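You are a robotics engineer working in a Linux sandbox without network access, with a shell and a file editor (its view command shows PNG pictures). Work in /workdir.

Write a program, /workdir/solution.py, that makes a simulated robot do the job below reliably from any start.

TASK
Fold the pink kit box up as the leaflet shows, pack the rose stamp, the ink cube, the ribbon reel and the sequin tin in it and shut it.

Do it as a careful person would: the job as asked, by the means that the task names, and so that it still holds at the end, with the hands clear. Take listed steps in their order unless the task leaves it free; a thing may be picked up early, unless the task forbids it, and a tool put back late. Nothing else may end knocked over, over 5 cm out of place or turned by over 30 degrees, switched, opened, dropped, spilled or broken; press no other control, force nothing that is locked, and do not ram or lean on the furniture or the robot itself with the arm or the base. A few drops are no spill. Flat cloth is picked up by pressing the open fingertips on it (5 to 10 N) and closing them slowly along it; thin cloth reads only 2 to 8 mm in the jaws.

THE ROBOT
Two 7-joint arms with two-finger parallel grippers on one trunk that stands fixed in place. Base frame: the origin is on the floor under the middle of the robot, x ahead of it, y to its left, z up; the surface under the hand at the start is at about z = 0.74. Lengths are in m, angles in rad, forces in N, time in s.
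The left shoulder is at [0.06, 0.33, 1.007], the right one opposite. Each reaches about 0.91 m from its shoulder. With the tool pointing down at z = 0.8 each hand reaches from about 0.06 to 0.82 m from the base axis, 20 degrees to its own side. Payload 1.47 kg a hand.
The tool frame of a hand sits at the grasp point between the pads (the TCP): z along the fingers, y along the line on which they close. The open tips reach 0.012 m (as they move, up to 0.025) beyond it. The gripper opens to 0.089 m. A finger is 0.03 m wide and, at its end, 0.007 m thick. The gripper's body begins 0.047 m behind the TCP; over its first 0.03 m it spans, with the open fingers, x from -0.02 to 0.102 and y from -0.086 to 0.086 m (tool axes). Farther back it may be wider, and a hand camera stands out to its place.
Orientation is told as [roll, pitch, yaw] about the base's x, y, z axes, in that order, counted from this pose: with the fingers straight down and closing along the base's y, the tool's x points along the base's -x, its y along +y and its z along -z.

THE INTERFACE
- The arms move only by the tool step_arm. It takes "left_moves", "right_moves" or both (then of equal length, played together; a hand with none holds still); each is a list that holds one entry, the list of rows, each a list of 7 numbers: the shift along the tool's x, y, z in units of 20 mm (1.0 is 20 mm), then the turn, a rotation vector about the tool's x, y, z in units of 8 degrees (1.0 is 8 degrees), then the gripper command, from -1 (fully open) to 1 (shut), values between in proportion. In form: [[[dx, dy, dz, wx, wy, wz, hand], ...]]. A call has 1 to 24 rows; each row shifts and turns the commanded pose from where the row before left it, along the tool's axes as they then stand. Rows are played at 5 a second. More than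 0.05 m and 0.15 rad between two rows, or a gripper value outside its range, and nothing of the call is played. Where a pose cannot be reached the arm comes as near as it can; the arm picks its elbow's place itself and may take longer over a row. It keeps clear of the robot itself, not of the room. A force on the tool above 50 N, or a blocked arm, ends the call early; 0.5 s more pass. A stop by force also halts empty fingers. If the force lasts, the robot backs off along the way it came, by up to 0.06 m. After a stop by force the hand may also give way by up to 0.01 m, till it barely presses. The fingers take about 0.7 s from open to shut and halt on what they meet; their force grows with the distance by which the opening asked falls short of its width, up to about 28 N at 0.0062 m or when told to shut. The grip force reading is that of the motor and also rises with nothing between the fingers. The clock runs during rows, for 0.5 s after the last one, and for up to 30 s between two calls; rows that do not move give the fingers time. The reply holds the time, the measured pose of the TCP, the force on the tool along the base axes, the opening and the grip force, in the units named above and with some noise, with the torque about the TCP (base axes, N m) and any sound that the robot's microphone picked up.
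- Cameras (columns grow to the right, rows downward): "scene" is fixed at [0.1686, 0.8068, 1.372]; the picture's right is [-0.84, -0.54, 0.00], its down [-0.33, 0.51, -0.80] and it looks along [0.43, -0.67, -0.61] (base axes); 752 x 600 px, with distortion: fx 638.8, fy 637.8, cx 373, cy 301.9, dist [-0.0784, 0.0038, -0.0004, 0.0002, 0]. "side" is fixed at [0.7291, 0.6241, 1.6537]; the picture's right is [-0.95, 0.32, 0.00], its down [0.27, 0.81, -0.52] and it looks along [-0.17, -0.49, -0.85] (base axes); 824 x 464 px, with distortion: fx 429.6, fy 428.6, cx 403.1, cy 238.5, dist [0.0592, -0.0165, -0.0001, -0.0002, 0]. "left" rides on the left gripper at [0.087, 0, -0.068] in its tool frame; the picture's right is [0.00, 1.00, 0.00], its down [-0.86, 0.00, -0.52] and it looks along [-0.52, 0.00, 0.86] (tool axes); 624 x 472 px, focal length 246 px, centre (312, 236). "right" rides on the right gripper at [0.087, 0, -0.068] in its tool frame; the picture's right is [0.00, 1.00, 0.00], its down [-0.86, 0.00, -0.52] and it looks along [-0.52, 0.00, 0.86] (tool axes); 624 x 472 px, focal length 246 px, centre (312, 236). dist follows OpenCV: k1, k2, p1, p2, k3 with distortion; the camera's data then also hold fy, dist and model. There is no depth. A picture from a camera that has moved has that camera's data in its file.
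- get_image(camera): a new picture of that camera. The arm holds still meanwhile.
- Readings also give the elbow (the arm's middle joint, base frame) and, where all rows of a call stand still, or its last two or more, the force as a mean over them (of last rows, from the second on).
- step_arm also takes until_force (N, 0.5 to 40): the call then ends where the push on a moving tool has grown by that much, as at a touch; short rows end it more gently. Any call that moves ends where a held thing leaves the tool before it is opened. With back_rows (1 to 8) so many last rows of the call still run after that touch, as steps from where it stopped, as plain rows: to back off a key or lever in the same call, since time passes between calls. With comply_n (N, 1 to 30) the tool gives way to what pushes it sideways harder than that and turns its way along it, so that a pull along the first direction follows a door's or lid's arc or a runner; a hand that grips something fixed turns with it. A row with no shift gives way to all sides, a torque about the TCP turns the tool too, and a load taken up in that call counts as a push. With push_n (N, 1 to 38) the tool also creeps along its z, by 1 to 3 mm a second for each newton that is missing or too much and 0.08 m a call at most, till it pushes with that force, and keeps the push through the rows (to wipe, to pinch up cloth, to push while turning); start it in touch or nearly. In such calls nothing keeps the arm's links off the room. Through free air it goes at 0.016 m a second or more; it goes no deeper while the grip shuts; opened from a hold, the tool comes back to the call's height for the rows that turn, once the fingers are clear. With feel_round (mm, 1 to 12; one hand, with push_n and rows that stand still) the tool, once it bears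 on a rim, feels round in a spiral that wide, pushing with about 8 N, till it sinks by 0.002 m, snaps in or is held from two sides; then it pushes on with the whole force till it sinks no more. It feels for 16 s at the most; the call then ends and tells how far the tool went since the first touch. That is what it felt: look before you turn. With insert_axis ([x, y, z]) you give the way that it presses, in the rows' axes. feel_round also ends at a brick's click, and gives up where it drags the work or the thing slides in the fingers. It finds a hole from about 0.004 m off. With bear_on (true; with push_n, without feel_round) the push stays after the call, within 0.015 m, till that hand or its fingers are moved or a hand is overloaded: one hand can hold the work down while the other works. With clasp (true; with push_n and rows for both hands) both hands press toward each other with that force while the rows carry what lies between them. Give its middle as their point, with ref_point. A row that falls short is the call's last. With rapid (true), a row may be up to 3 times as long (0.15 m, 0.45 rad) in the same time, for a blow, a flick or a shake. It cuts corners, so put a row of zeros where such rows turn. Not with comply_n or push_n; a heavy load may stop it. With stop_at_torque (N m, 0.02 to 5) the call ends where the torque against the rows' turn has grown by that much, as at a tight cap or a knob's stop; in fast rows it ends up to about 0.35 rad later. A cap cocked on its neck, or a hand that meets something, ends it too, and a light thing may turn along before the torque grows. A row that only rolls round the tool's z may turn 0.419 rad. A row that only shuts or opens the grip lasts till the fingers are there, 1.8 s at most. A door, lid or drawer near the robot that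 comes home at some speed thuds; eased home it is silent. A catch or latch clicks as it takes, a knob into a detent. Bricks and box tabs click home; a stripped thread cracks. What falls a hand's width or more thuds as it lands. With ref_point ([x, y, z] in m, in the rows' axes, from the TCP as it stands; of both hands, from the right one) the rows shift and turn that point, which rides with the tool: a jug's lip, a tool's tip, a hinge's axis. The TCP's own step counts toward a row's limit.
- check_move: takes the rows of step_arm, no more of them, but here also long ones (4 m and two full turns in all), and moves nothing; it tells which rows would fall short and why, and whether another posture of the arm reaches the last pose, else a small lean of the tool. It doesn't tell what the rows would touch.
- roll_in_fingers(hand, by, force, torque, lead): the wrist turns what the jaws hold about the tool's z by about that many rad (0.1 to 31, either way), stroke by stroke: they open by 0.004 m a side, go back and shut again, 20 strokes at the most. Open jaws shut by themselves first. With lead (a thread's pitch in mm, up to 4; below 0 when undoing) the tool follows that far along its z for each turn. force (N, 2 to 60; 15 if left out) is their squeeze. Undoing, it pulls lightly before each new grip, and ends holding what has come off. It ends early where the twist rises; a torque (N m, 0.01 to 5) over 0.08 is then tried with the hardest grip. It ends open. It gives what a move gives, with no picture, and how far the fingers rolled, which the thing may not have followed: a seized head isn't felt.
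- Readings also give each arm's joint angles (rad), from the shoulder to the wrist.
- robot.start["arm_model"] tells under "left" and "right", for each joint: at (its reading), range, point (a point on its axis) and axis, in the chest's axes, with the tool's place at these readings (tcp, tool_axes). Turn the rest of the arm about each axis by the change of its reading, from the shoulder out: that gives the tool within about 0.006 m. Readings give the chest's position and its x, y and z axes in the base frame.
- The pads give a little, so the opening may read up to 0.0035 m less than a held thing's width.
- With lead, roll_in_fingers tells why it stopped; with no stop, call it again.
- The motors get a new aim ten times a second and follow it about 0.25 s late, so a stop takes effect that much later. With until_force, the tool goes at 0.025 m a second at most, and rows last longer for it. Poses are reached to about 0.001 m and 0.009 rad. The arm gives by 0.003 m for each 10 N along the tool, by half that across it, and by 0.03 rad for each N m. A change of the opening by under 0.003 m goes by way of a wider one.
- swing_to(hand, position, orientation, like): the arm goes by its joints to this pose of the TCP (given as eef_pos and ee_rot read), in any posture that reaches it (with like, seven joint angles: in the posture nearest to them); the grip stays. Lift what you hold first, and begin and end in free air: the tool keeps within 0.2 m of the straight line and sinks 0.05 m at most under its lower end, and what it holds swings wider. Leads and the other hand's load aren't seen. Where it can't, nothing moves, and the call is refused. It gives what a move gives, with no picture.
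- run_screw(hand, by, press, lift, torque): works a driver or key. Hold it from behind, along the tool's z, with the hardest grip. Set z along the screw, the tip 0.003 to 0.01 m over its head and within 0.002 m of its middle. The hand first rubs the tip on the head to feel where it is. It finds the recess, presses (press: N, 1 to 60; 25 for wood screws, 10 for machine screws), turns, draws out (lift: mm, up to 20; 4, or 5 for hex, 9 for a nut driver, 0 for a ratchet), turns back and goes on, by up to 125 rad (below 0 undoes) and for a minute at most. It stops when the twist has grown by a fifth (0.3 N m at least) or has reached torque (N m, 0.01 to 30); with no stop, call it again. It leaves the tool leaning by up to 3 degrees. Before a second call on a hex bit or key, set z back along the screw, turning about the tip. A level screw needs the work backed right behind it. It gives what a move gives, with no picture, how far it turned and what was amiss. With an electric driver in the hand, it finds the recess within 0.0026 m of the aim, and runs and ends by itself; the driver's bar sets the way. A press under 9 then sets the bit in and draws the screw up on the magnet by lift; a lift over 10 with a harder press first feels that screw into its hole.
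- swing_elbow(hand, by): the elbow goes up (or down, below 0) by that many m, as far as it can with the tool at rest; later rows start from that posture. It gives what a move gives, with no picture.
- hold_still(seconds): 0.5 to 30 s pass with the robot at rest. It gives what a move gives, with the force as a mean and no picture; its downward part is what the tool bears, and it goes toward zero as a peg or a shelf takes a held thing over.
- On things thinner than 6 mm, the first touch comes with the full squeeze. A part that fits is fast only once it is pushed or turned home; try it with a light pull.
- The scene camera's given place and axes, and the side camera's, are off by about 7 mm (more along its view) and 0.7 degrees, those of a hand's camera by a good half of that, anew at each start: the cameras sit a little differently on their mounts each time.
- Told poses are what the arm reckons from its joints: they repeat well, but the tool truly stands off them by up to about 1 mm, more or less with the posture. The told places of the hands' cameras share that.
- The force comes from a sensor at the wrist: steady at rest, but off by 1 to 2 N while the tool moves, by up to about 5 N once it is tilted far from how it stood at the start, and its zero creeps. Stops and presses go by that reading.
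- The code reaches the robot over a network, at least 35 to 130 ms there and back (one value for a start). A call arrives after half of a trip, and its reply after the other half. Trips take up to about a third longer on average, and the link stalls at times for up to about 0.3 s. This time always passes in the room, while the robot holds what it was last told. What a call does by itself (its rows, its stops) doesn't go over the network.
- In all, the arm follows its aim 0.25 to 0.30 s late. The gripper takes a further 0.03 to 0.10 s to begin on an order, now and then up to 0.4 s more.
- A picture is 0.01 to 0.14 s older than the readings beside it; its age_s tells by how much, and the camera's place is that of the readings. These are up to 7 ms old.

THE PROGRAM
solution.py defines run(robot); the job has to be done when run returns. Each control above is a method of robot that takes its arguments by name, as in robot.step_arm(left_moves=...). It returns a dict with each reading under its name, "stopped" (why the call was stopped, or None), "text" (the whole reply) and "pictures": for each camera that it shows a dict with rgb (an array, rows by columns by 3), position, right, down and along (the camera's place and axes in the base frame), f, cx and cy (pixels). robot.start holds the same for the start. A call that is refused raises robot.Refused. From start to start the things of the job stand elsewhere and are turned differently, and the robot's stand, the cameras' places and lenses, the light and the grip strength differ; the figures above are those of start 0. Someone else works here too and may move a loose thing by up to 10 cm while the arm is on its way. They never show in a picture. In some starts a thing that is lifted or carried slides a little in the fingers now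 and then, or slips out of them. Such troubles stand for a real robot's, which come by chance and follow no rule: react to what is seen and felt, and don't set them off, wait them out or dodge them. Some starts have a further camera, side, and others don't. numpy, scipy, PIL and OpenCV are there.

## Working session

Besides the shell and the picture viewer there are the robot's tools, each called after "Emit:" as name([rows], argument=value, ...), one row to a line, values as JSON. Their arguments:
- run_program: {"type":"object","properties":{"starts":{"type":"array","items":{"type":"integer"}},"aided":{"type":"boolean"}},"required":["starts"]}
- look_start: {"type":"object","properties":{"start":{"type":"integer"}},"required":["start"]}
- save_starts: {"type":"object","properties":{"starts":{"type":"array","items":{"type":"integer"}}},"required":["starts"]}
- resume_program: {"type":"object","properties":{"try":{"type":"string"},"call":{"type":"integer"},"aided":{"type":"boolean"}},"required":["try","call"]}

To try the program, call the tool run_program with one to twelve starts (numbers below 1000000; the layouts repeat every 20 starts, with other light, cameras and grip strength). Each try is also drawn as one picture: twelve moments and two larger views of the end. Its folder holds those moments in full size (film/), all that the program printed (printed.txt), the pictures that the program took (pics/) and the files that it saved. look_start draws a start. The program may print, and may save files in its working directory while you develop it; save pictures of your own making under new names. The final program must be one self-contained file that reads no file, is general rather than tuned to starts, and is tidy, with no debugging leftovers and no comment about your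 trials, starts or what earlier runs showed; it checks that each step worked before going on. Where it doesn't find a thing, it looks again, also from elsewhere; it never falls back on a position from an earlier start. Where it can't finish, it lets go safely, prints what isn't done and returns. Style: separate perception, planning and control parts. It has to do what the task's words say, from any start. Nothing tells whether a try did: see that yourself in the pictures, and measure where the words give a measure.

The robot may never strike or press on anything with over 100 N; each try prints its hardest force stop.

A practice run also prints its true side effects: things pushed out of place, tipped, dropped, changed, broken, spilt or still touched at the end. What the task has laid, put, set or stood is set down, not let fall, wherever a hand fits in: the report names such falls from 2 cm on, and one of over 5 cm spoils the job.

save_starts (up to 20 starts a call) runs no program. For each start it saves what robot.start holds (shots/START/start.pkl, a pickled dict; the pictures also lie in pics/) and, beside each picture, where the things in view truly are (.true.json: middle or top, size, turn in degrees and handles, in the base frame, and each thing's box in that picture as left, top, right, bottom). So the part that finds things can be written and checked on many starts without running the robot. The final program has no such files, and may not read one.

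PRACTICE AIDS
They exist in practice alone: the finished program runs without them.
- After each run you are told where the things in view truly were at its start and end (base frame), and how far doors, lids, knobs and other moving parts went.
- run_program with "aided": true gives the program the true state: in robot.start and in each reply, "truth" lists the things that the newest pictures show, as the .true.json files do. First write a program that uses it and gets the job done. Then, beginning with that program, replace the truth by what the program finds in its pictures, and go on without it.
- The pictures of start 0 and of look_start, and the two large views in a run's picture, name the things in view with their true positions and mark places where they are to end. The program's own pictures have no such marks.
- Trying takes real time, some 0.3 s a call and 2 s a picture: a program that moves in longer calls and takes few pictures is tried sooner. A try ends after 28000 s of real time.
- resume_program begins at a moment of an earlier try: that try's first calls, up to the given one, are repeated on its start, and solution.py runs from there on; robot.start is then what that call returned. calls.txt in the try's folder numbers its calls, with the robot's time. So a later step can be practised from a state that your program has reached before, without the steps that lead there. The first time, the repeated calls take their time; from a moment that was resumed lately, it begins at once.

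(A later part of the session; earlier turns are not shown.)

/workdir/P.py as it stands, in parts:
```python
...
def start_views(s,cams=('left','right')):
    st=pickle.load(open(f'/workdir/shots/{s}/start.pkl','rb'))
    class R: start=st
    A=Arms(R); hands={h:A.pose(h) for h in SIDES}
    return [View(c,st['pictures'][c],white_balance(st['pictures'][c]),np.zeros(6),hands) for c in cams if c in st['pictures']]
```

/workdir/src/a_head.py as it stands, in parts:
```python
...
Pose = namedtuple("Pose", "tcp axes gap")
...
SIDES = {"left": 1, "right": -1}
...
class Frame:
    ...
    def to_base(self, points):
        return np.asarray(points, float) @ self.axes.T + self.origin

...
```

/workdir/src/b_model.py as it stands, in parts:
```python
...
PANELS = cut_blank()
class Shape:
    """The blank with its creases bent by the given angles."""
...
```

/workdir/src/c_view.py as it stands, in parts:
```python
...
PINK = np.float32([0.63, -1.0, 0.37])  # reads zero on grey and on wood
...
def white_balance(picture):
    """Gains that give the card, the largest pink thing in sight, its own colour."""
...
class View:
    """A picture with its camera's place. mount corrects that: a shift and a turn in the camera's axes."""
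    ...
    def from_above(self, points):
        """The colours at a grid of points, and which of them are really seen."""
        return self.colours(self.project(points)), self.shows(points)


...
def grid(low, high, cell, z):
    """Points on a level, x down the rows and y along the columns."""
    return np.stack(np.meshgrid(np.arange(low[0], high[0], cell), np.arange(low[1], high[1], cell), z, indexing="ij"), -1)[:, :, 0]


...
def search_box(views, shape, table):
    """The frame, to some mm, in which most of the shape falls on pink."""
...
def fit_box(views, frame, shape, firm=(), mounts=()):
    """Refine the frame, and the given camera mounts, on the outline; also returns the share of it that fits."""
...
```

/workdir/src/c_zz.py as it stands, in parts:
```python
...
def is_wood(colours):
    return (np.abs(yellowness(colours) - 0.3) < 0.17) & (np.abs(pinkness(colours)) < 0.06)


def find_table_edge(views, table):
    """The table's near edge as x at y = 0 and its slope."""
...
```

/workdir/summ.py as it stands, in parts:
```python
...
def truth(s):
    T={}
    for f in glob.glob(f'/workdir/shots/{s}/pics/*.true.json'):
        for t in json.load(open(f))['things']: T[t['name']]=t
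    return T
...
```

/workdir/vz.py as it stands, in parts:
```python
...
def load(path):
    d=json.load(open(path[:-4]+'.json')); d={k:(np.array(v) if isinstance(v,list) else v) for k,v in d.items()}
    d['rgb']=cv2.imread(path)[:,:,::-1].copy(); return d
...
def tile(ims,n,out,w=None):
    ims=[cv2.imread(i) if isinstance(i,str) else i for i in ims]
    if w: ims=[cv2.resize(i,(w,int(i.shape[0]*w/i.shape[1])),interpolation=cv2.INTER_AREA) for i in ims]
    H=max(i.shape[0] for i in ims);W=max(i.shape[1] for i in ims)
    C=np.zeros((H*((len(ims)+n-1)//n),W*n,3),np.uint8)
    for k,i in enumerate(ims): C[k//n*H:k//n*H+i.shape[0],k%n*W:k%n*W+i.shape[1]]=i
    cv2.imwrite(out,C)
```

```bash
cd /workdir && cat t8.py; echo ------; cat t9.py; echo -----; cat s1.py; echo ----; cat P.py mk.sh summ.py vz.py; echo; cat t5.py | head -40
```

```text
def flap2(s):
    s.hold(s.F,0,175,60,25,32)
    c=Crease(vec(0,308,0),Y,43); h=s.L
    z=s.nail(h,c,X,32,8)+.5
    s.look(h); L=43; P=s.pad(c,X)
    s.go(h,[P(s.arc(c,0,L+10)+Z*4),P(s.arc(c,0,L+6)+Z*z)],15)
    s.go(h,[P(s.arc(c,0,L-4)+Z*z)]+[P(s.arc(c,a,L-7)) for a in(10,20,30)],5)
    Q=lambda a,r: s.pad(c,X,np.interp(a,[45,100],[OPEN,45]))(s.arc(c,a,r))
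    s.go(h,[Q(a,L-8) for a in np.linspace(40,114,8)],10,1); show(s,'to',h)
    s.go(h,[Q(a,r) for a,r in((90,L-8),(70,L-6),(50,L+12))],12); s.rise(h,80); show(s,'rel',h)
def back2(s):
    L=s.L; A=s.arms; s.look('side')
    c=Crease(vec(0,89,1.5),Y,219); u=lambda a: vec(0,cos(a),sin(a))
    def G(a,gap=0,d=20,r=219):
        fl=np.interp(a,[0,90],[55,22])
        return tip_pose(s.arc(c,a,r)+d*u(a+fl),turn(X,a+fl-90)@hand_axes(X,-20),gap)
    s.reach(L,G(0,40,60),80); s.go(L,[G(0,40)],15); print(A.grip(L,0)); show(s,'pinch',L)
    for aa in ((10,20,30,40),(50,60,70),(80,92)):
        s.go(L,[G(a,r=219.5) for a in aa],15,1); show(s,f'up{aa[-1]}',L)
    s.look('scene'); A.reading=s.robot.hold_still(seconds=10); show(s,'wait',L)
    s.go(L,[G(a) for a in (80,70,60,50)],15); show(s,'down',L); A.grip(L,50); s.go(L,[G(50,50,75)]); s.look('side'); s.rise(s.F); show(s,'off',L)
def pack(s):
    A=s.arms
    for name,slot,w in (('rose stamp',(36,-27),44),('ink cube',(-36,39),34),('ribbon reel',(-36,-24),50),('sequin tin',(36,36),41)):
        T={}
        for cam in ('scene','side'): T.update({t['name']:t for t in s.robot.get_image(camera=cam)['truth']})
        t=T[name]; p=np.array(t['centre'])*1000; p[2]=740.3+8; h='left' if p[1]>-50 else 'right'; side=SIDES[h]
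        yaw={'rose stamp':wrap(t['yaw'],180),'ink cube':wrap(t['yaw'],90)}.get(name,heading(p-shoulder(h)))
        for tilt in range(0,40,3):
            g=tip_pose(p,turn(Z,yaw)@hand_axes(X,-tilt),w+25)
            if spare_reach(h,g)>10: break
        A.lift(h,840); A.go(h,[shifted(g,Z*(tip_of(A.aim[h])[2]-748)),shifted(g,30*Z)]); f0=A.force(h); A.go(h,[g],10); print(name,tilt,A.grip(h,0))
        A.shift(h,70*Z,settle=4); print('weight',A.force(h)-f0)
        q=s.frame.pose(tip_pose([*slot,11],hand_axes(X,-tilt),w+25))._replace(gap=0)
        A.go(h,[shifted(q,(170 if h==s.L else 70)*Z)._replace(tcp=np.r_[g.tcp[:2],q.tcp[2]+(230 if h==s.L else 70)]),shifted(q,(230 if h==s.L else 70)*Z),shifted(q,60*Z)]); A.go(h,[shifted(q,5*Z)],12); show(s,'above',h)
        A.touch(h,-9*Z,3,1.5); show(s,'down',h); A.grip(h,w+6); show(s,'open',h); A.lift(h,990 if h==s.L else 860)
        s.go(h,[tip_pose([0,260*side,250],hand_axes(X),OPEN)])
def run(robot):
    s=J=Job(spy(robot)); L,F=J.L,J.F; A=J.arms
    back2(s); s.go(L,[tip_pose([0,300,250],hand_axes(X),OPEN)]); s.go(F,[tip_pose([0,-200,150],hand_axes(X),OPEN)]); pack(s)
------
def run(robot):
    s=J=Job(spy(robot)); L,F=J.L,J.F; A=J.arms
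    s.look('side')
    u=lambda a: vec(0,cos(a),sin(a))
    def T(y,z,lean): ax=hand_axes(-Y,0,-lean); return tip_pose([0,y,z],ax,0,-15*ax[:,0])
    s.go(F,[T(-150,120,35),T(-110,40,35),T(-92,40,35)])
    def P(bw,lid,r,lean,gap=0,off=0):
        a=bw+lid; ax=hand_axes(X,0,lean)
        return tip_pose(vec(0,89,1.5)+51*u(bw)+r*u(a)+(1.5+off)*u(a-90),ax,gap,ax[:,1]*(gap/2+3.25))
    s.go(L,[P(37,0,290,45),P(25,0,250,55),P(20,0,200,62),P(24,0,155,65)]); show(s,'at',L)
    for a in ((40,0,155,65),(55,8,150,58),(75,12,140,50),(88,18,125,45,40),(89,35,100,38,89),(89,48,86,34,89),(89,60,86,31,89),(88,70,86,29.5,89),(88,70,91,29.5,89)):
        s.go(L,[P(*a)],15); show(s,f'{a}',L)
    def K(psi): return vec(0,-66,110)+43*vec(0,-cos(psi),-sin(psi))
    s.go(F,[T(-125,45,35),T(-125,85,10)]); s.look('side'); show(s,'ready',F)
    for psi in (20,35,50,65,78,90):
        k=K(psi); s.go(F,[T(k[1]+2,k[2]-np.interp(psi,[20,90],[13,4]),10)],5); show(s,f'psi{psi}',F)
    for phi,y in ((15,-66),(10,-77)):
        A.play({L:between(A.aim[L],s.frame.pose(P(88,92-phi,91,phi+9.5,89)),4),F:between(A.aim[F],s.frame.pose(T(y,63,10)),4)}); show(s,f'phi{phi}',L); show(s,'',F)
    s.go(F,[T(-100,66,10),T(-100,100,10)],15); show(s,'Foff',L)
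    for phi in (5,1):
        s.go(L,[P(88,92-phi,91,phi+9.5,89)],4); show(s,f'phi{phi}',L)
    s.go(F,[T(-66,70,4),T(-66,62,4)],15); A.bear_down(F,10,6); show(s,'press',F)
    s.go(L,[P(90,89,94,12,89)],4); show(s,'square',L)
    A.reading=s.robot.hold_still(seconds=10)
    s.go(L,[P(88,90,84,12,89,10)],6); s.rise(L,150); s.rise(F,150); s.look('side'); show(s,'free',L)
    A.reading=s.robot.hold_still(seconds=30); show(s,'wait',L)
-----
import pickle
def run(robot):
    A=Arms(spy(robot)); pics=robot.start['pictures']; gains={c:white_balance(p) for c,p in pics.items()}; mounts={c:np.zeros(6) for c in pics}; log=[]
    def view(c,p=None):
        if p is None: p=robot.get_image(camera=c)['pictures'][c]
        hands={h:A.pose(h) for h in SIDES}; log.append((c,p,{h:tuple(v) for h,v in hands.items()})); return View(c,p,gains[c],mounts[c],hands)
    V=[view(c,pics[c]) for c in SIDES]; f=search_box(V,Shape({}),740.); e,sl=find_table_edge(V,740.)
    goal=Frame([e+95,-45*f.lid_side,740],0,f.lid_side); L,F=('left','right')[::f.lid_side]
    P=lambda h,a,z: goal.pose(tip_pose([0,280 if h==L else -150,z],hand_axes(turn(Z,a if h==L else -a)@X),OPEN))
    def both(a,z):
        ps={h:subdivide(A.aim[h],[P(h,a,z)],FAST) for h in SIDES}; n=max(map(len,ps.values()))+3
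        r=A.play({h:p+[p[-1]]*(n-len(p)) for h,p in ps.items()})
        if r: print(r)
    for h in (L,F): A.swing(h,P(h,-150,170))
    V=[]
    for a,z in ((-150,170),(-30,170),(90,170),(90,100)):
        both(a,z); V+=[view(h) for h in SIDES]
    view('scene')
    g,q=fit_box(V,f,Shape({}))
    A.go(F,[g.pose(tip_pose([-30,-40,z],hand_axes(-Y),0)) for z in (100,15)],settle=1); A.touch(F,-25*Z,3); z=tip_of(A.pose(F))[2]-3
    g.origin[2]=z; g,q=fit_box(V,g,Shape({}),mounts=[mounts[h] for h in SIDES])
    print('edge',round(e),round(sl,3),'z',round(z,1),'box',g.origin[:2].round(1),round(g.yaw,2),round(q,2),A.reading['left_elbow'],A.reading['right_elbow'])
    pickle.dump((log,z),open('views.pkl','wb'))
----
# dev: load the perception parts
import glob,pickle,json,time,sys
src=''.join(open(f'/workdir/src/{n}').read() for n in sorted(__import__('os').listdir('/workdir/src')) if n[0] in 'abc' or n.startswith(('d_','e_')))
exec(compile(src,'src','exec'))
from vz import load,tile
from summ import truth
np.set_printoptions(precision=2,suppress=True,linewidth=200)
def start_views(s,cams=('left','right')):
    st=pickle.load(open(f'/workdir/shots/{s}/start.pkl','rb'))
    class R: start=st
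    A=Arms(R); hands={h:A.pose(h) for h in SIDES}
    return [View(c,st['pictures'][c],white_balance(st['pictures'][c]),np.zeros(6),hands) for c in cams if c in st['pictures']]
cd /workdir; cat src/a_head.py src/b_*.py src/c_*.py src/d_arms.py src/dbg.py "$@" > solution.py; python3 -c "import solution"; date
import json,glob,pickle,numpy as np
def truth(s):
    T={}
    for f in glob.glob(f'/workdir/shots/{s}/pics/*.true.json'):
        for t in json.load(open(f))['things']: T[t['name']]=t
    return T
if __name__=='__main__':
  for s in range(20):
    T=truth(s); d=pickle.load(open(f'shots/{s}/start.pkl','rb'))
    print(s,list(d['pictures']),d['left_eef_pos'],d['right_eef_pos'],d['chest position'],d['pictures']['scene']['position'])
    for n,t in T.items():
        if 'moves' not in t: print('   ',n,t.get('centre',t.get('top')),t['size'],t['yaw'],t.get('foot_top_z'))
    print('   ',[n.replace('pink kit box ','') for n,t in T.items() if 'moves' in t])
import numpy as np,cv2,json,pickle
def load(path):
    d=json.load(open(path[:-4]+'.json')); d={k:(np.array(v) if isinstance(v,list) else v) for k,v in d.items()}
    d['rgb']=cv2.imread(path)[:,:,::-1].copy(); return d
def proj(p,X):
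    X=np.asarray(X,float)-p['position']; z=X@p['along']; x=X@p['right']/z; y=X@p['down']/z
    if 'dist' in p:
        k1,k2,p1,p2,k3=p['dist']; r=x*x+y*y; s=1+k1*r+k2*r*r+k3*r**3
        x,y=x*s+2*p1*x*y+p2*(r+2*x*x),y*s+p1*(r+2*y*y)+2*p2*x*y
    u=np.stack([p['f']*x+p['cx'],p.get('fy',p['f'])*y+p['cy']],-1); u[z<=0]=-1e4
    return u
def ortho(p,c,yaw,xr,yr,res,z):
    # picture: up = +x, left = +y
    xs=np.arange(xr[1],xr[0],-res); ys=np.arange(yr[1],yr[0],-res)
    X,Y=np.meshgrid(xs,ys,indexing='ij'); a=np.radians(yaw)
    P=np.stack([c[0]+X*np.cos(a)-Y*np.sin(a),c[1]+X*np.sin(a)+Y*np.cos(a),np.full_like(X,z)],-1)
    u=proj(p,P).astype(np.float32)
    return cv2.remap(p['rgb'][:,:,::-1].copy(),u[...,0],u[...,1],cv2.INTER_CUBIC)
def tile(ims,n,out,w=None):
    ims=[cv2.imread(i) if isinstance(i,str) else i for i in ims]
    if w: ims=[cv2.resize(i,(w,int(i.shape[0]*w/i.shape[1])),interpolation=cv2.INTER_AREA) for i in ims]
    H=max(i.shape[0] for i in ims);W=max(i.shape[1] for i in ims)
    C=np.zeros((H*((len(ims)+n-1)//n),W*n,3),np.uint8)
    for k,i in enumerate(ims): C[k//n*H:k//n*H+i.shape[0],k%n*W:k%n*W+i.shape[1]]=i
    cv2.imwrite(out,C)

def run(robot):
    s=J=Job(spy(robot)); L,F=J.L,J.F; A=J.arms
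    s.look('side')
    c=Crease(vec(0,89,1.5),Y,219)
    def G(a,gap=0,d=16,r=219):
        lean=np.interp(a,[0,40],[12,38])
        return tip_pose(s.arc(c,a,r)+d*vec(0,-sin(lean),cos(lean)),hand_axes(X,0,-lean),gap)
    s.reach(L,G(0,40,60),80); s.go(L,[G(0,40)],15); print(A.grip(L,0)); show(s,'pinch',L)
    s.go(L,[G(a,r=220) for a in (10,20,30,40)],15,1); show(s,'up',L)
    s.go(L,[G(a) for a in (30,20,12)],15); show(s,'down',L); A.grip(L,50); s.go(L,[G(12,50,70)]); show(s,'off',L)
    P=s.pad(c,X,OPEN,40)
    s.go(L,[P(vec(0,335,85)),P(vec(0,335,14)),P(vec(0,290,14))]); show(s,'under',L)
    for a,r,l,g in((12,200,45,89),(25,200,50,89),(40,200,50,89),(55,198,50,89),(70,198,50,89),(85,198,45,89),(97,198,40,89),(108,198,35,89)):
        s.go(L,[s.pad(c,X,g,l)(s.arc(c,a,r))],15); show(s,f'a{a}',L)
    s.look('scene'); A.reading=s.robot.hold_still(seconds=20); show(s,'wait',L)
    s.go(L,[s.pad(c,X,89,l)(s.arc(c,a,r)) for a,r,l in((97,198,40),(85,198,45),(70,198,50),(60,200,50),(58,245,50))],15); s.look('side'); show(s,'rel',L)
    s.rise(L,260); s.look('scene'); A.reading=s.robot.hold_still(seconds=1); show(s,'free',L)
```

```bash
cd /workdir && ls runs runs/043_start25 runs/043_start25/pics; cat runs/042_start7/printed.txt | head -60; python3 -c "
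from summ import truth
import json
for k,v in truth(0).items(): print(k, json.dumps(v)[:230])
"
```

```text
runs:
002_start0
003_start11
004_start0
005_start0
006_start0
007_start0
008_start0
009_start0
010_start0
011_start7
012_start7
013_start7
014_start7
015_start7
016_start7
017_start7
018_start7
019_start7
020_start7
021_start7
022_start7
023_start7
024_start7
025_start7
026_start7
027_start7
028_start7
029_start7
030_start7
031_start7
032_start7
033_start7
034_start7
035_start7
036_start7
037_start7
038_start7
039_start7
040_start7
041_start7
042_start7
043_start25
043_start28
043_start29
043_start30
043_start37

runs/043_start25:
calls.txt
film
film.png
pics
printed.txt
solution.py
views.pkl

runs/043_start25/pics:
000_left.json
000_left.png
000_right.json
000_right.png
000_scene.json
000_scene.png
000_side.json
000_side.png
005_left.json
005_left.png
006_right.json
006_right.png
008_left.json
008_left.png
009_right.json
009_right.png
012_left.json
012_left.png
013_right.json
013_right.png
015_left.json
015_left.png
016_right.json
016_right.png
017_scene.json
017_scene.png
at t454 c4 tip 0.2,279.2,80.3 g0.0 F -0.5,-0.1,0.2 box 537,-83,0 IW=92 WT=88 FW=89 BW=37 FL=40 LW=93 RW=94 LS=89 RS=89
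(40, 0, 155, 65) t455 c5 tip 0.2,249.3,129.0 g0.0 F -0.6,0.5,0.2 box 537,-83,0 BW=42
(55, 8, 150, 58) t457 c6 tip 0.6,189.5,172.4 g0.0 F -0.3,0.0,0.4 box 537,-83,0 BW=60 LID=3
(75, 12, 140, 50) t459 c7 tip 0.2,113.0,187.2 g0.0 F 0.1,0.4,0.3 box 537,-85,0 BW=79 LID=6
(88, 18, 125, 45, 40) t460 c8 tip 0.8,74.3,156.1 g39.5 F -0.2,1.0,1.3 box 537,-85,0 BW=90 LID=14
(89, 35, 100, 38, 89) t462 c9 tip 1.1,73.9,106.7 g88.8 F -0.1,0.9,1.7 box 537,-85,0 LID=32 LBE=90 RBE=90
(89, 48, 86, 34, 89) t463 c10 tip 1.0,67.7,84.7 g88.8 F -0.4,0.5,1.8 box 537,-85,0 LID=46
(89, 60, 86, 31, 89) t464 c11 tip 0.4,58.5,72.0 g88.5 F -0.9,0.7,1.2 box 537,-85,0 LID=58
(88, 70, 86, 29.5, 89) t464 c12 tip 0.6,54.0,61.8 g88.8 F -1.2,0.1,1.4 box 536,-85,0 LID=67
(88, 70, 91, 29.5, 89) t465 c13 tip 1.4,49.6,63.7 g88.5 F -0.5,1.0,1.1 box 536,-86,0 
ready t467 c15 tip 1.9,-137.8,82.7 g0.0 F -0.1,-0.3,0.1 box 536,-86,0 
psi20 t468 c16 tip 0.2,-119.8,79.8 g0.0 F -0.1,-0.1,-0.1 box 536,-86,0 
psi35 t469 c17 tip 0.3,-115.2,71.7 g0.0 F 0.5,-1.2,0.0 box 536,-86,0 FL=49
psi50 t470 c18 tip 0.2,-107.1,65.5 g0.0 F 0.9,-2.6,-0.2 box 536,-86,0 FL=64
psi65 t472 c19 tip 0.0,-98.3,60.1 g0.0 F 0.5,-3.4,0.1 box 537,-86,0 BW=89 FL=78
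psi78 t472 c20 tip -0.4,-88.6,58.5 g0.0 F 0.3,-3.5,0.0 box 537,-86,0 FL=94
psi90 t474 c21 tip -0.6,-79.7,59.7 g0.0 F -0.4,-2.8,0.0 box 537,-86,0 LID=66 FL=108
phi15 t475 c22 tip 3.0,48.8,60.3 g89.0 F 0.0,3.2,6.4 box 537,-87,0 BW=90 LID=71 FL=117
 t475 c22 tip 0.2,-81.5,59.7 g0.0 F 0.2,-2.2,-1.6 box 537,-87,0 
phi10 t476 c23 tip 2.7,47.7,55.2 g89.0 F -0.3,2.9,4.9 box 537,-87,0 LID=78 FL=101
 t476 c23 tip 0.0,-92.8,60.7 g0.0 F 0.0,-2.5,0.0 box 537,-87,0 
Foff t478 c24 tip 1.5,47.3,53.1 g88.8 F 0.2,1.1,2.2 box 536,-89,0 LID=80 FL=96
phi5 t479 c25 tip 1.1,47.6,49.6 g88.8 F -0.5,1.2,1.9 box 536,-90,0 LID=86 FL=93
phi1 t480 c26 tip 1.2,47.3,46.2 g88.5 F 0.0,0.7,1.2 box 536,-90,0 LID=90 FL=90
press t486 c31 tip -0.5,-81.3,54.2 g0.0 F -1.1,0.3,10.1 box 536,-90,0 
square t487 c32 tip 1.7,43.8,44.6 g88.8 F 1.1,2.0,1.1 box 536,-90,0 
free t502 c37 tip 2.6,58.5,148.6 g88.5 F -0.1,0.0,0.3 box 535,-90,1 BW=89
wait t533 c38 tip 2.6,58.6,148.7 g88.5 F 0.0,0.2,0.5 box 535,-90,1 
pink kit box {"name": "pink kit box", "centre": [0.524, 0.054, 0.741], "size": [0.168, 0.178, 0.003], "yaw": -1.0, "tilt": 0, "foot_top_z": [0.74, 0.743], "box": [152, 171, 269, 257]}
rose stamp {"name": "rose stamp", "centre": [0.633, -0.256, 0.751], "size": [0.056, 0.044, 0.022], "yaw": -27.0, "tilt": 0, "foot_top_z": [0.74, 0.762], "box": [54, 255, 86, 286]}
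pink kit box inside {"name": "pink kit box inside", "top": [0.524, 0.055, 0.743], "size": [0.141, 0.141], "yaw": -1.0}
ink cube {"name": "ink cube", "centre": [0.712, 0.473, 0.75], "size": [0.034, 0.034, 0.021], "yaw": -23.0, "tilt": 0, "foot_top_z": [0.74, 0.761]}
ribbon reel {"name": "ribbon reel", "centre": [0.706, -0.349, 0.75], "size": [0.05, 0.05, 0.02], "yaw": 157.0, "tilt": 0, "foot_top_z": [0.74, 0.76], "box": [27, 285, 63, 309]}
sequin tin {"name": "sequin tin", "centre": [0.699, 0.368, 0.751], "size": [0.041, 0.041, 0.022], "yaw": -4.0, "tilt": 0, "foot_top_z": [0.74, 0.762], "box": [368, 283, 389, 303]}
pink kit box inner wall {"name": "pink kit box inner wall", "centre": [0.521, -0.118, 0.741], "handles": [[0.52, -0.135, 0.741]], "moves": "turns", "axis": [-1.0, 0.02, 0.0], "pivot": [0.521, -0.093, 0.741], "now": -0.0, "shut_open": [90.0, 0.0], "box": 
pink kit box left front ear {"name": "pink kit box left front ear", "centre": [0.412, -0.059, 0.741], "handles": [[0.422, -0.082, 0.741]], "moves": "turns", "axis": [-1.0, 0.02, 0.0], "pivot": [0.412, -0.03, 0.741], "now": -0.0, "shut_open": [90.0, 0.0], "bo
pink kit box left back ear {"name": "pink kit box left back ear", "centre": [0.416, 0.17, 0.741], "handles": [[0.427, 0.192, 0.741]], "moves": "turns", "axis": [1.0, -0.02, 0.0], "pivot": [0.415, 0.141, 0.741], "now": 0.0, "shut_open": [90.0, 0.0], "box": [
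pink kit box wall top {"name": "pink kit box wall top", "centre": [0.521, -0.09, 0.741], "moves": "turns", "axis": [-1.0, 0.02, 0.0], "pivot": [0.521, -0.086, 0.741], "now": -0.0, "shut_open": [90.0, 0.0], "box": [116, 173, 152, 255]}
pink kit box left lid wing {"name": "pink kit box left lid wing", "centre": [0.428, 0.283, 0.741], "handles": [[0.413, 0.295, 0.741]], "moves": "turns", "axis": [0.02, 1.0, 0.0], "pivot": [0.448, 0.279, 0.741], "now": 0.0, "shut_open": [90.0, 0.0], "box": [
pink kit box front wall {"name": "pink kit box front wall", "centre": [0.522, -0.061, 0.741], "moves": "turns", "axis": [-1.0, 0.02, 0.0], "pivot": [0.522, -0.035, 0.741], "now": -0.0, "shut_open": [90.0, 0.0], "box": [119, 170, 179, 257]}
pink kit box back wall {"name": "pink kit box back wall", "centre": [0.526, 0.168, 0.741], "moves": "turns", "axis": [1.0, -0.02, 0.0], "pivot": [0.525, 0.143, 0.741], "now": -0.0, "shut_open": [90.0, 0.0], "box": [261, 173, 296, 258]}
pink kit box lid {"name": "pink kit box lid", "centre": [0.527, 0.278, 0.741], "moves": "turns", "axis": [1.0, -0.02, 0.0], "pivot": [0.526, 0.194, 0.741], "now": 0.0, "shut_open": [90.0, 0.0], "box": [293, 176, 395, 257]}
pink kit box left side {"name": "pink kit box left side", "centre": [0.414, 0.056, 0.741], "moves": "turns", "axis": [0.02, 1.0, 0.0], "pivot": [0.44, 0.055, 0.741], "now": -0.0, "shut_open": [90.0, 0.0], "box": [143, 139, 260, 174]}
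pink kit box right front ear {"name": "pink kit box right front ear", "centre": [0.631, -0.063, 0.741], "handles": [[0.626, -0.086, 0.741]], "moves": "turns", "axis": [-1.0, 0.02, 0.0], "pivot": [0.632, -0.034, 0.741], "now": -0.0, "shut_open": [90.0, 0.0], "
```

View /workdir/start0/pics/000_scene.png

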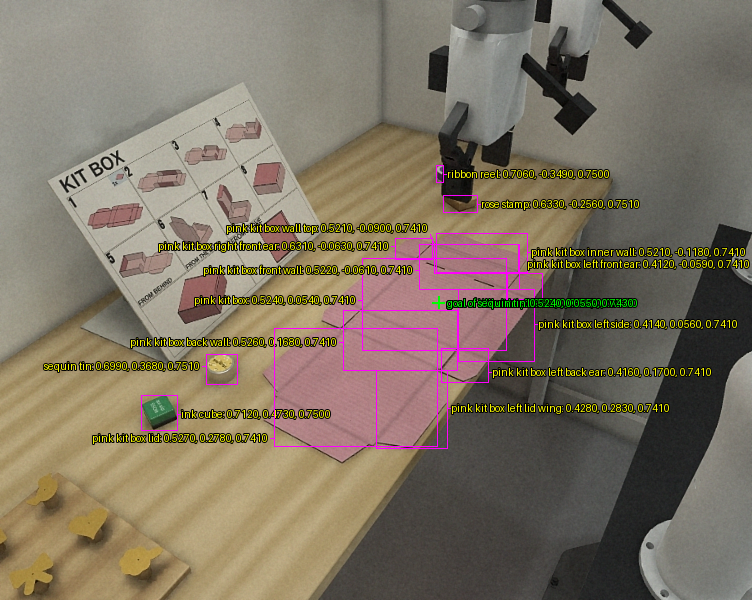

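```bash
cd /workdir && cat > v/lay.py <<'E'
from P import *
for s in range(20):
    T=truth(s); b=T['pink kit box']
    V=start_views(s)
    try: e=find_table_edge(V,740.); e=f'{e[0]:.0f} {e[1]:.3f}'
    except Trouble: e='--'
    it=[]
    for n in ('rose stamp','ink cube','ribbon reel','sequin tin'):
        it.append(f"{T[n]['centre'][0]*1000:.0f},{T[n]['centre'][1]*1000:.0f}" if n in T else '?')
    others=[n for n,t in T.items() if not n.startswith('pink') and n not in ('rose stamp','ink cube','ribbon reel','sequin tin')]
    print(s,'edge',e,'box',round(b['centre'][0]*1000),round(b['centre'][1]*1000),b['yaw'],it,others, 'side' if len(start_views(s,('side',))) else '')
E
PYTHONPATH=. python3 v/lay.py
```

```text
Traceback (most recent call last):
  File "/workdir/v/lay.py", line 1, in <module>
    from P import *
  File "/workdir/P.py", line 4, in <module>
    exec(compile(src,'src','exec'))
    ~~~~^^^^^^^^^^^^^^^^^^^^^^^^^^^
  File "src", line 8, in <module>
ModuleNotFoundError: No module named 'cv2'
```

```bash
cd /workdir && echo $PYTHONPATH; cat > py <<'E'
#!/bin/bash
cd /workdir; PYTHONPATH=$PYTHONPATH:/workdir exec python3 "$@"
E
chmod +x py; ./py v/lay.py
```

```text
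0 edge 396 -0.009 box 524 54 -1.0 ['633,-256', '712,473', '706,-349', '699,368'] [] side
1 edge 440 -0.009 box 602 20 28.0 ['580,-246', '538,414', '684,-296', '605,447'] [] side
2 edge 298 0.003 box 489 -114 -11.0 ['367,-418', '622,267', '700,-311', '450,303'] [] side
3 edge 388 0.004 box 520 -98 2.0 ['610,-370', '500,326', '579,-473', '689,215'] [] side
4 edge 301 0.000 box 485 34 -11.0 ['511,-240', '436,460', '581,-342', '359,307'] [] side
5 edge -- box 435 -121 -25.0 ['609,-454', '354,136', '752,-273', '516,325'] [] side
6 edge 341 0.000 box 549 -84 15.0 ['443,-316', '606,311', '774,-345', '542,454'] [] side
7 edge 449 -0.000 box 613 -76 -2.0 ['725,-317', '508,270', '803,-329', '756,303'] [] side
8 edge -- box 475 -56 -7.0 ['708,-248', '623,300', '424,-424', '642,32'] [] side
9 edge 397 0.010 box 509 27 -7.0 ['813,-184', '491,424', '661,-372', '560,439'] [] side
10 edge 391 0.008 box 601 -88 13.0 ['845,-311', '471,322', '562,-433', '797,290'] [] side
11 edge 297 -0.000 box 512 -180 4.0 ['444,-434', '375,199', '722,-356', '491,354'] [] side
12 edge 447 -0.000 box 639 -79 10.0 ['728,-427', '692,365', '549,-310', '617,391'] [] side
13 edge 347 0.000 box 570 -95 29.0 ['471,-373', '459,326', '593,-399', '659,185'] ['box leaflet'] side
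14 edge 397 0.000 box 579 24 -20.0 ['666,-245', '687,430', '505,-288', '504,466'] [] side
15 edge 349 0.006 box 497 7 -17.0 ['668,-410', '620,405', '455,-281', '562,425'] [] side
16 edge 349 -0.000 box 523 -61 -13.0 ['699,-320', '546,396', '475,-370', '473,327'] [] side
17 edge 349 0.000 box 567 -15 -174.0 ['541,-428', '540,239', '455,-435', '557,350'] [] side
18 edge 443 0.000 box 650 -5 23.0 ['516,-282', '536,461', '665,-284', '647,465'] [] side
19 edge 351 0.000 box 566 -111 1.0 ['400,-274', '594,285', '510,-376', '699,372'] [] side
```

```bash
cd /workdir && cat > v/a.py <<'E'
from P import *
ims=[]
for s in (5,8):
    for v in start_views(s,('left','right','scene')):
        ims.append(v.rgb.clip(0,255).astype(np.uint8)[:,:,::-1])
tile(ims,3,'v/o.png',500)
E
./py v/a.py
```

```text
(no output)
```

View /workdir/v/o.png

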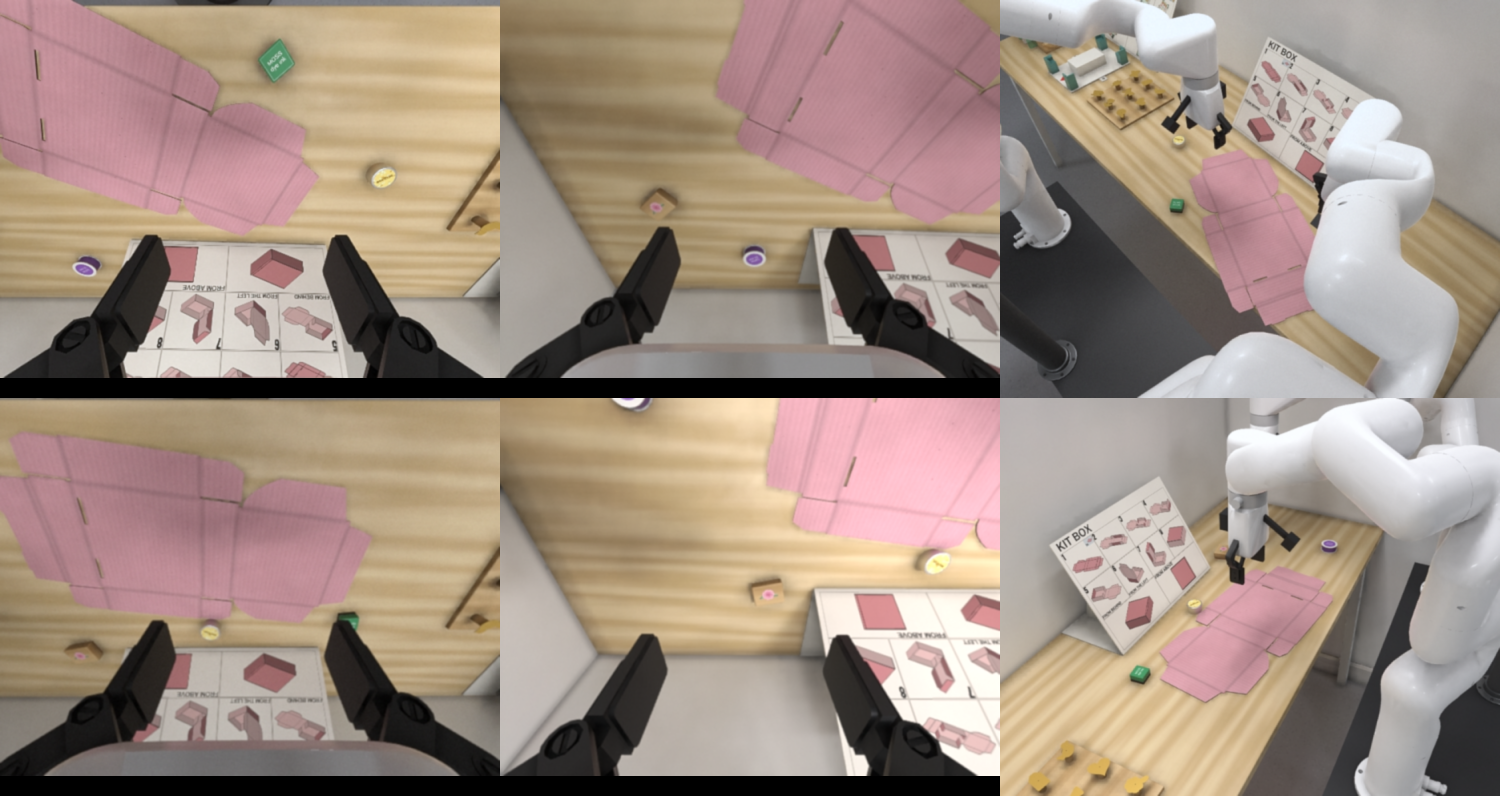

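```bash
cd /workdir && cat >> P.py <<'E'
def survey_views(run):
    log,z=pickle.load(open(f'/workdir/runs/{run}/views.pkl','rb'))
    gains={}; mounts={}; V=[]
    for c,p,h in log:
        gains.setdefault(c,white_balance(p)); mounts.setdefault(c,np.zeros(6))
        V.append(View(c,p,gains[c],mounts[c],{k:Pose(*v) for k,v in h.items()}))
    f=search_box(V[:2],Shape({}),z)
    f,q=fit_box(V[2:10],f,Shape({})); f,q=fit_box(V[2:10],f,Shape({}),mounts=[mounts[h] for h in SIDES])
    return V,f,q
def u8(c): return np.ascontiguousarray(np.clip(c,0,255).astype(np.uint8)[:,:,::-1])
E
cat > v/a.py <<'E'
from P import *
V,f,q=survey_views('043_start29'); print(q)
ims=[]
for (lo,hi),idx in ((((40,120),(150,360)),(4,6,8)),(((20,-215),(150,-60)),(5,7,9))):
  for i in idx[:2]:
    cell=.33; G=grid(lo,hi,cell,3.); c,sh=V[i].from_above(f.to_base(G)); im=u8(c)
    for n,p in PANELS.items():
        pts=((p.outline-lo)/cell)[:,::-1]
        cv2.polylines(im,[np.round(pts*8).astype(np.int32)],True,(255,0,0),1,cv2.LINE_AA,3)
    ims.append(im)
tile(ims,2,'v/o.png')
E
./py v/a.py
```

```text
0.8668098818474759
```

View /workdir/v/o.png

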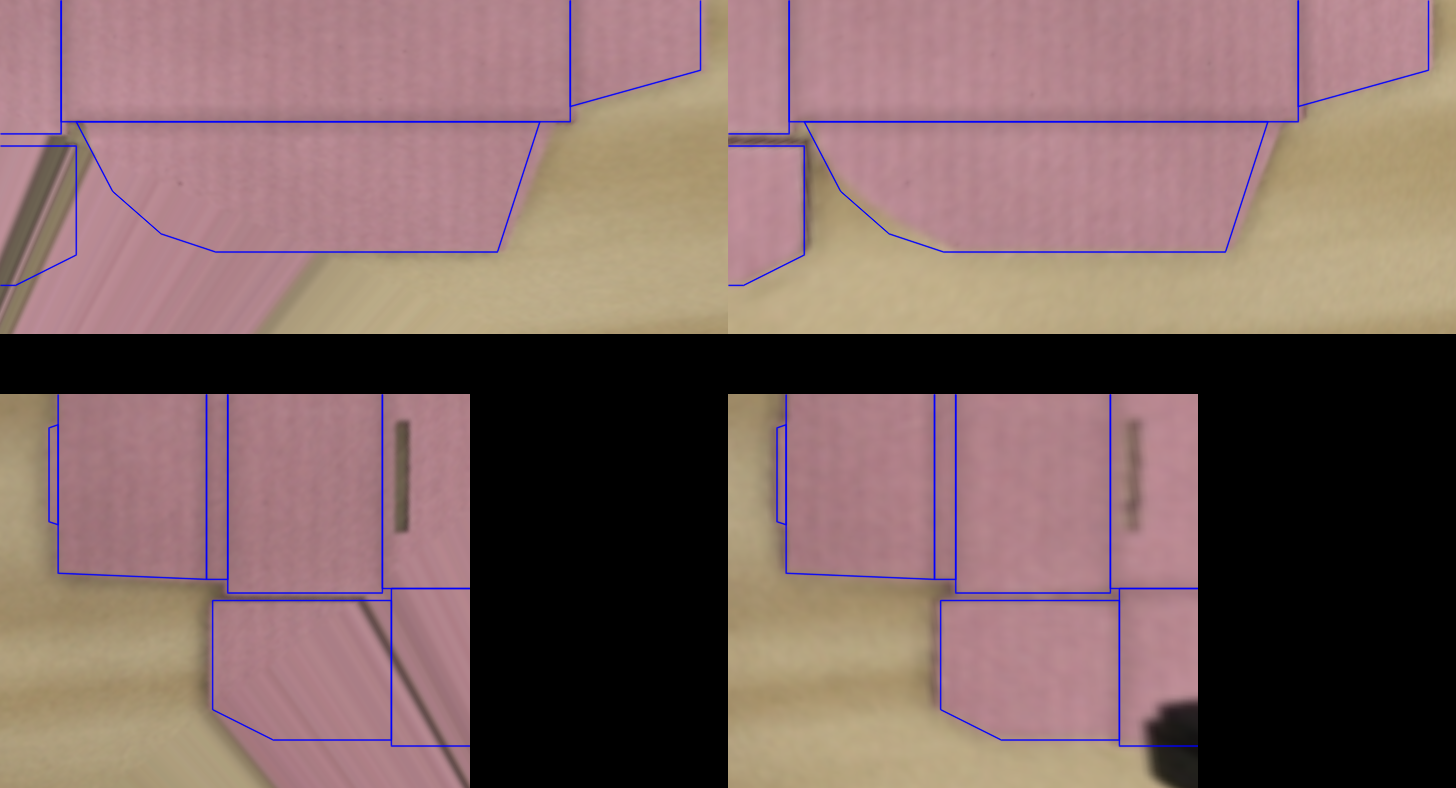

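```bash
cd /workdir && cat > v/a.py <<'E'
from P import *
lo,hi,cell=(-150,-215),(150.01,365),.4
acc=0;n=0;ims=[]
for run in ('043_start29','043_start30','043_start25','043_start37'):
    V,f,q=survey_views(run); print(q)
    G=grid(lo,hi,cell,3.)
    for v in V[2:10]:
        c,sh=v.from_above(f.to_base(G)); w=sh/np.linalg.norm(f.to_base(G)-v.eye,axis=-1)**6
        acc=acc+c*w[...,None]; n=n+w
c=acc/(n[...,None]+1e-30); cv2.imwrite('v/o.png',u8(c))
pk=(c@PINK); pk=(pk+pk[::-1])/2; m=(pk>0.5*np.median(pk[300:450,400:900])).astype(np.uint8)
ct=max(cv2.findContours(m,cv2.RETR_EXTERNAL,cv2.CHAIN_APPROX_NONE)[0],key=len)
ap=cv2.approxPolyDP(ct,1.8,True)[:,0,::-1]*cell+lo
print([tuple(p.round(1).tolist()) for p in ap if p[0]>=0])
E
./py v/a.py
```

```text
0.8668098818474759
0.9238938053097345
0.909009009009009
0.9369369369369369
[(24.0, -195.4), (28.4, -195.8), (31.6, -198.6), (60.4, -199.0), (65.6, -195.8), (77.6, -195.8), (79.2, -191.4), (82.0, -141.4), (86.8, -138.6), (88.4, -144.6), (90.8, -145.4), (123.2, -145.0), (133.6, -125.0), (133.6, -87.4), (135.6, -82.6), (135.6, 83.0), (133.6, 88.6), (133.6, 123.0), (126.8, 138.2), (122.8, 143.8), (88.8, 143.8), (87.2, 139.0), (87.2, 89.8), (86.0, 88.6), (84.8, 89.8), (85.6, 106.2), (84.8, 137.8), (84.0, 140.6), (80.4, 143.4), (81.6, 147.4), (88.4, 148.6), (95.2, 153.0), (106.0, 164.2), (114.4, 177.4), (122.4, 193.8), (122.4, 283.8), (118.0, 287.0), (83.2, 300.6), (80.4, 303.0), (79.6, 308.6), (74.0, 311.4), (64.0, 347.8), (61.6, 351.0)]
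```

View /workdir/v/o.png

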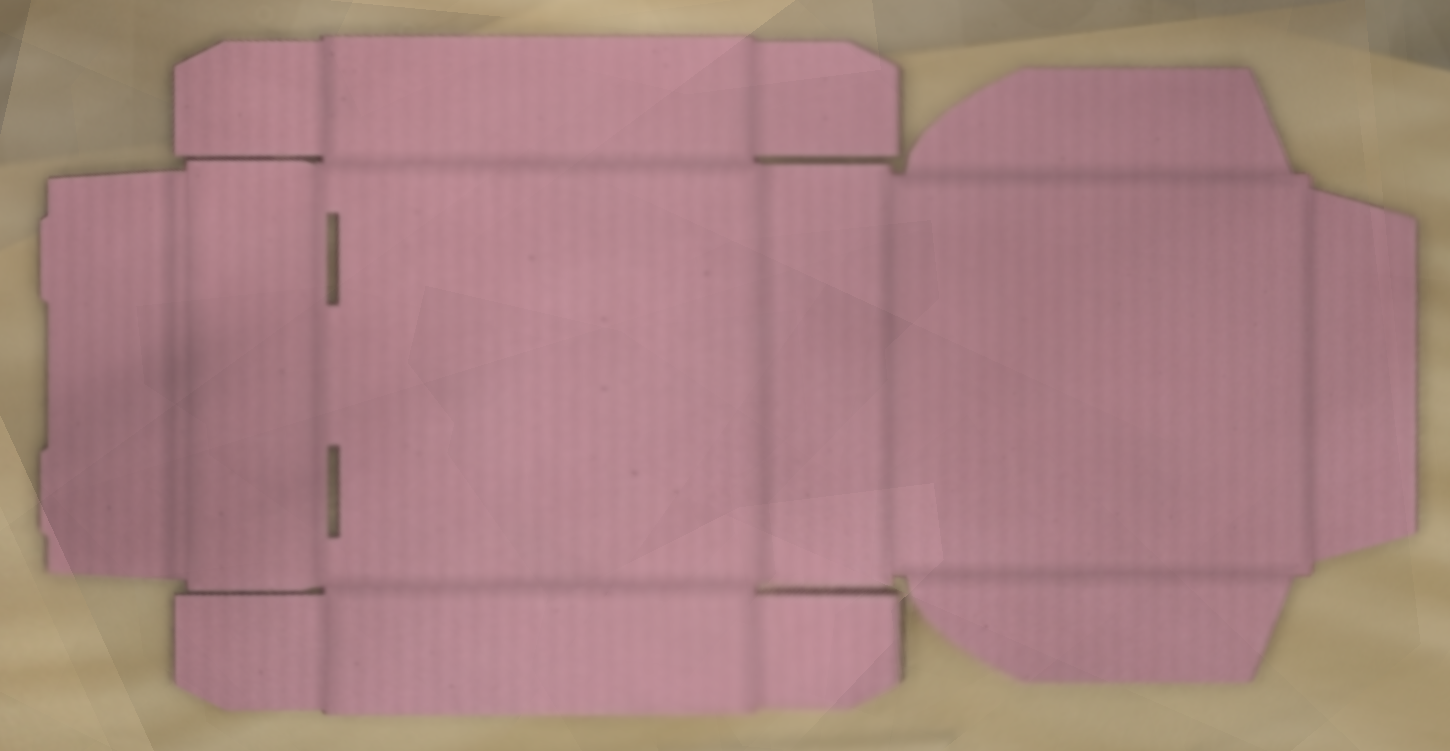

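```bash
cd /workdir && sed -i 's/wing = \[(80, 145).*/wing = [(80, 146), (95, 153), (106, 164), (115, 177), (122.5, 194), (122.5, 286), (80, 302)]/' src/b_model.py && cat > v/a.py <<'E'
from P import *
ims=[]
for run in ('043_start29','043_start30','043_start25','043_start37'):
    V,f,q=survey_views(run); print(q)
    G=grid((250,-760),(1000,760),2.,f.origin[2])
    seen=[v.from_above(G) for v in V[:10]]
    C=np.array([np.where(s[...,None],c,np.nan) for c,s in seen])
    import warnings; warnings.simplefilter('ignore')
    ims.append(u8(np.nan_to_num(np.nanmedian(C,0)))[::-1,::-1])
    w=sum(is_wood(c)&s for c,s in seen); n=sum(s for c,s in seen)
    ims.append(u8(np.stack([255*(n-w)/np.maximum(n,1),255*w/np.maximum(n,1),0*n],-1))[::-1,::-1])
tile(ims,2,'v/o.png')
E
./py v/a.py
```

```text
0.9751082251082251
0.9732381801962533
0.965296803652968
0.9769307923771314
```

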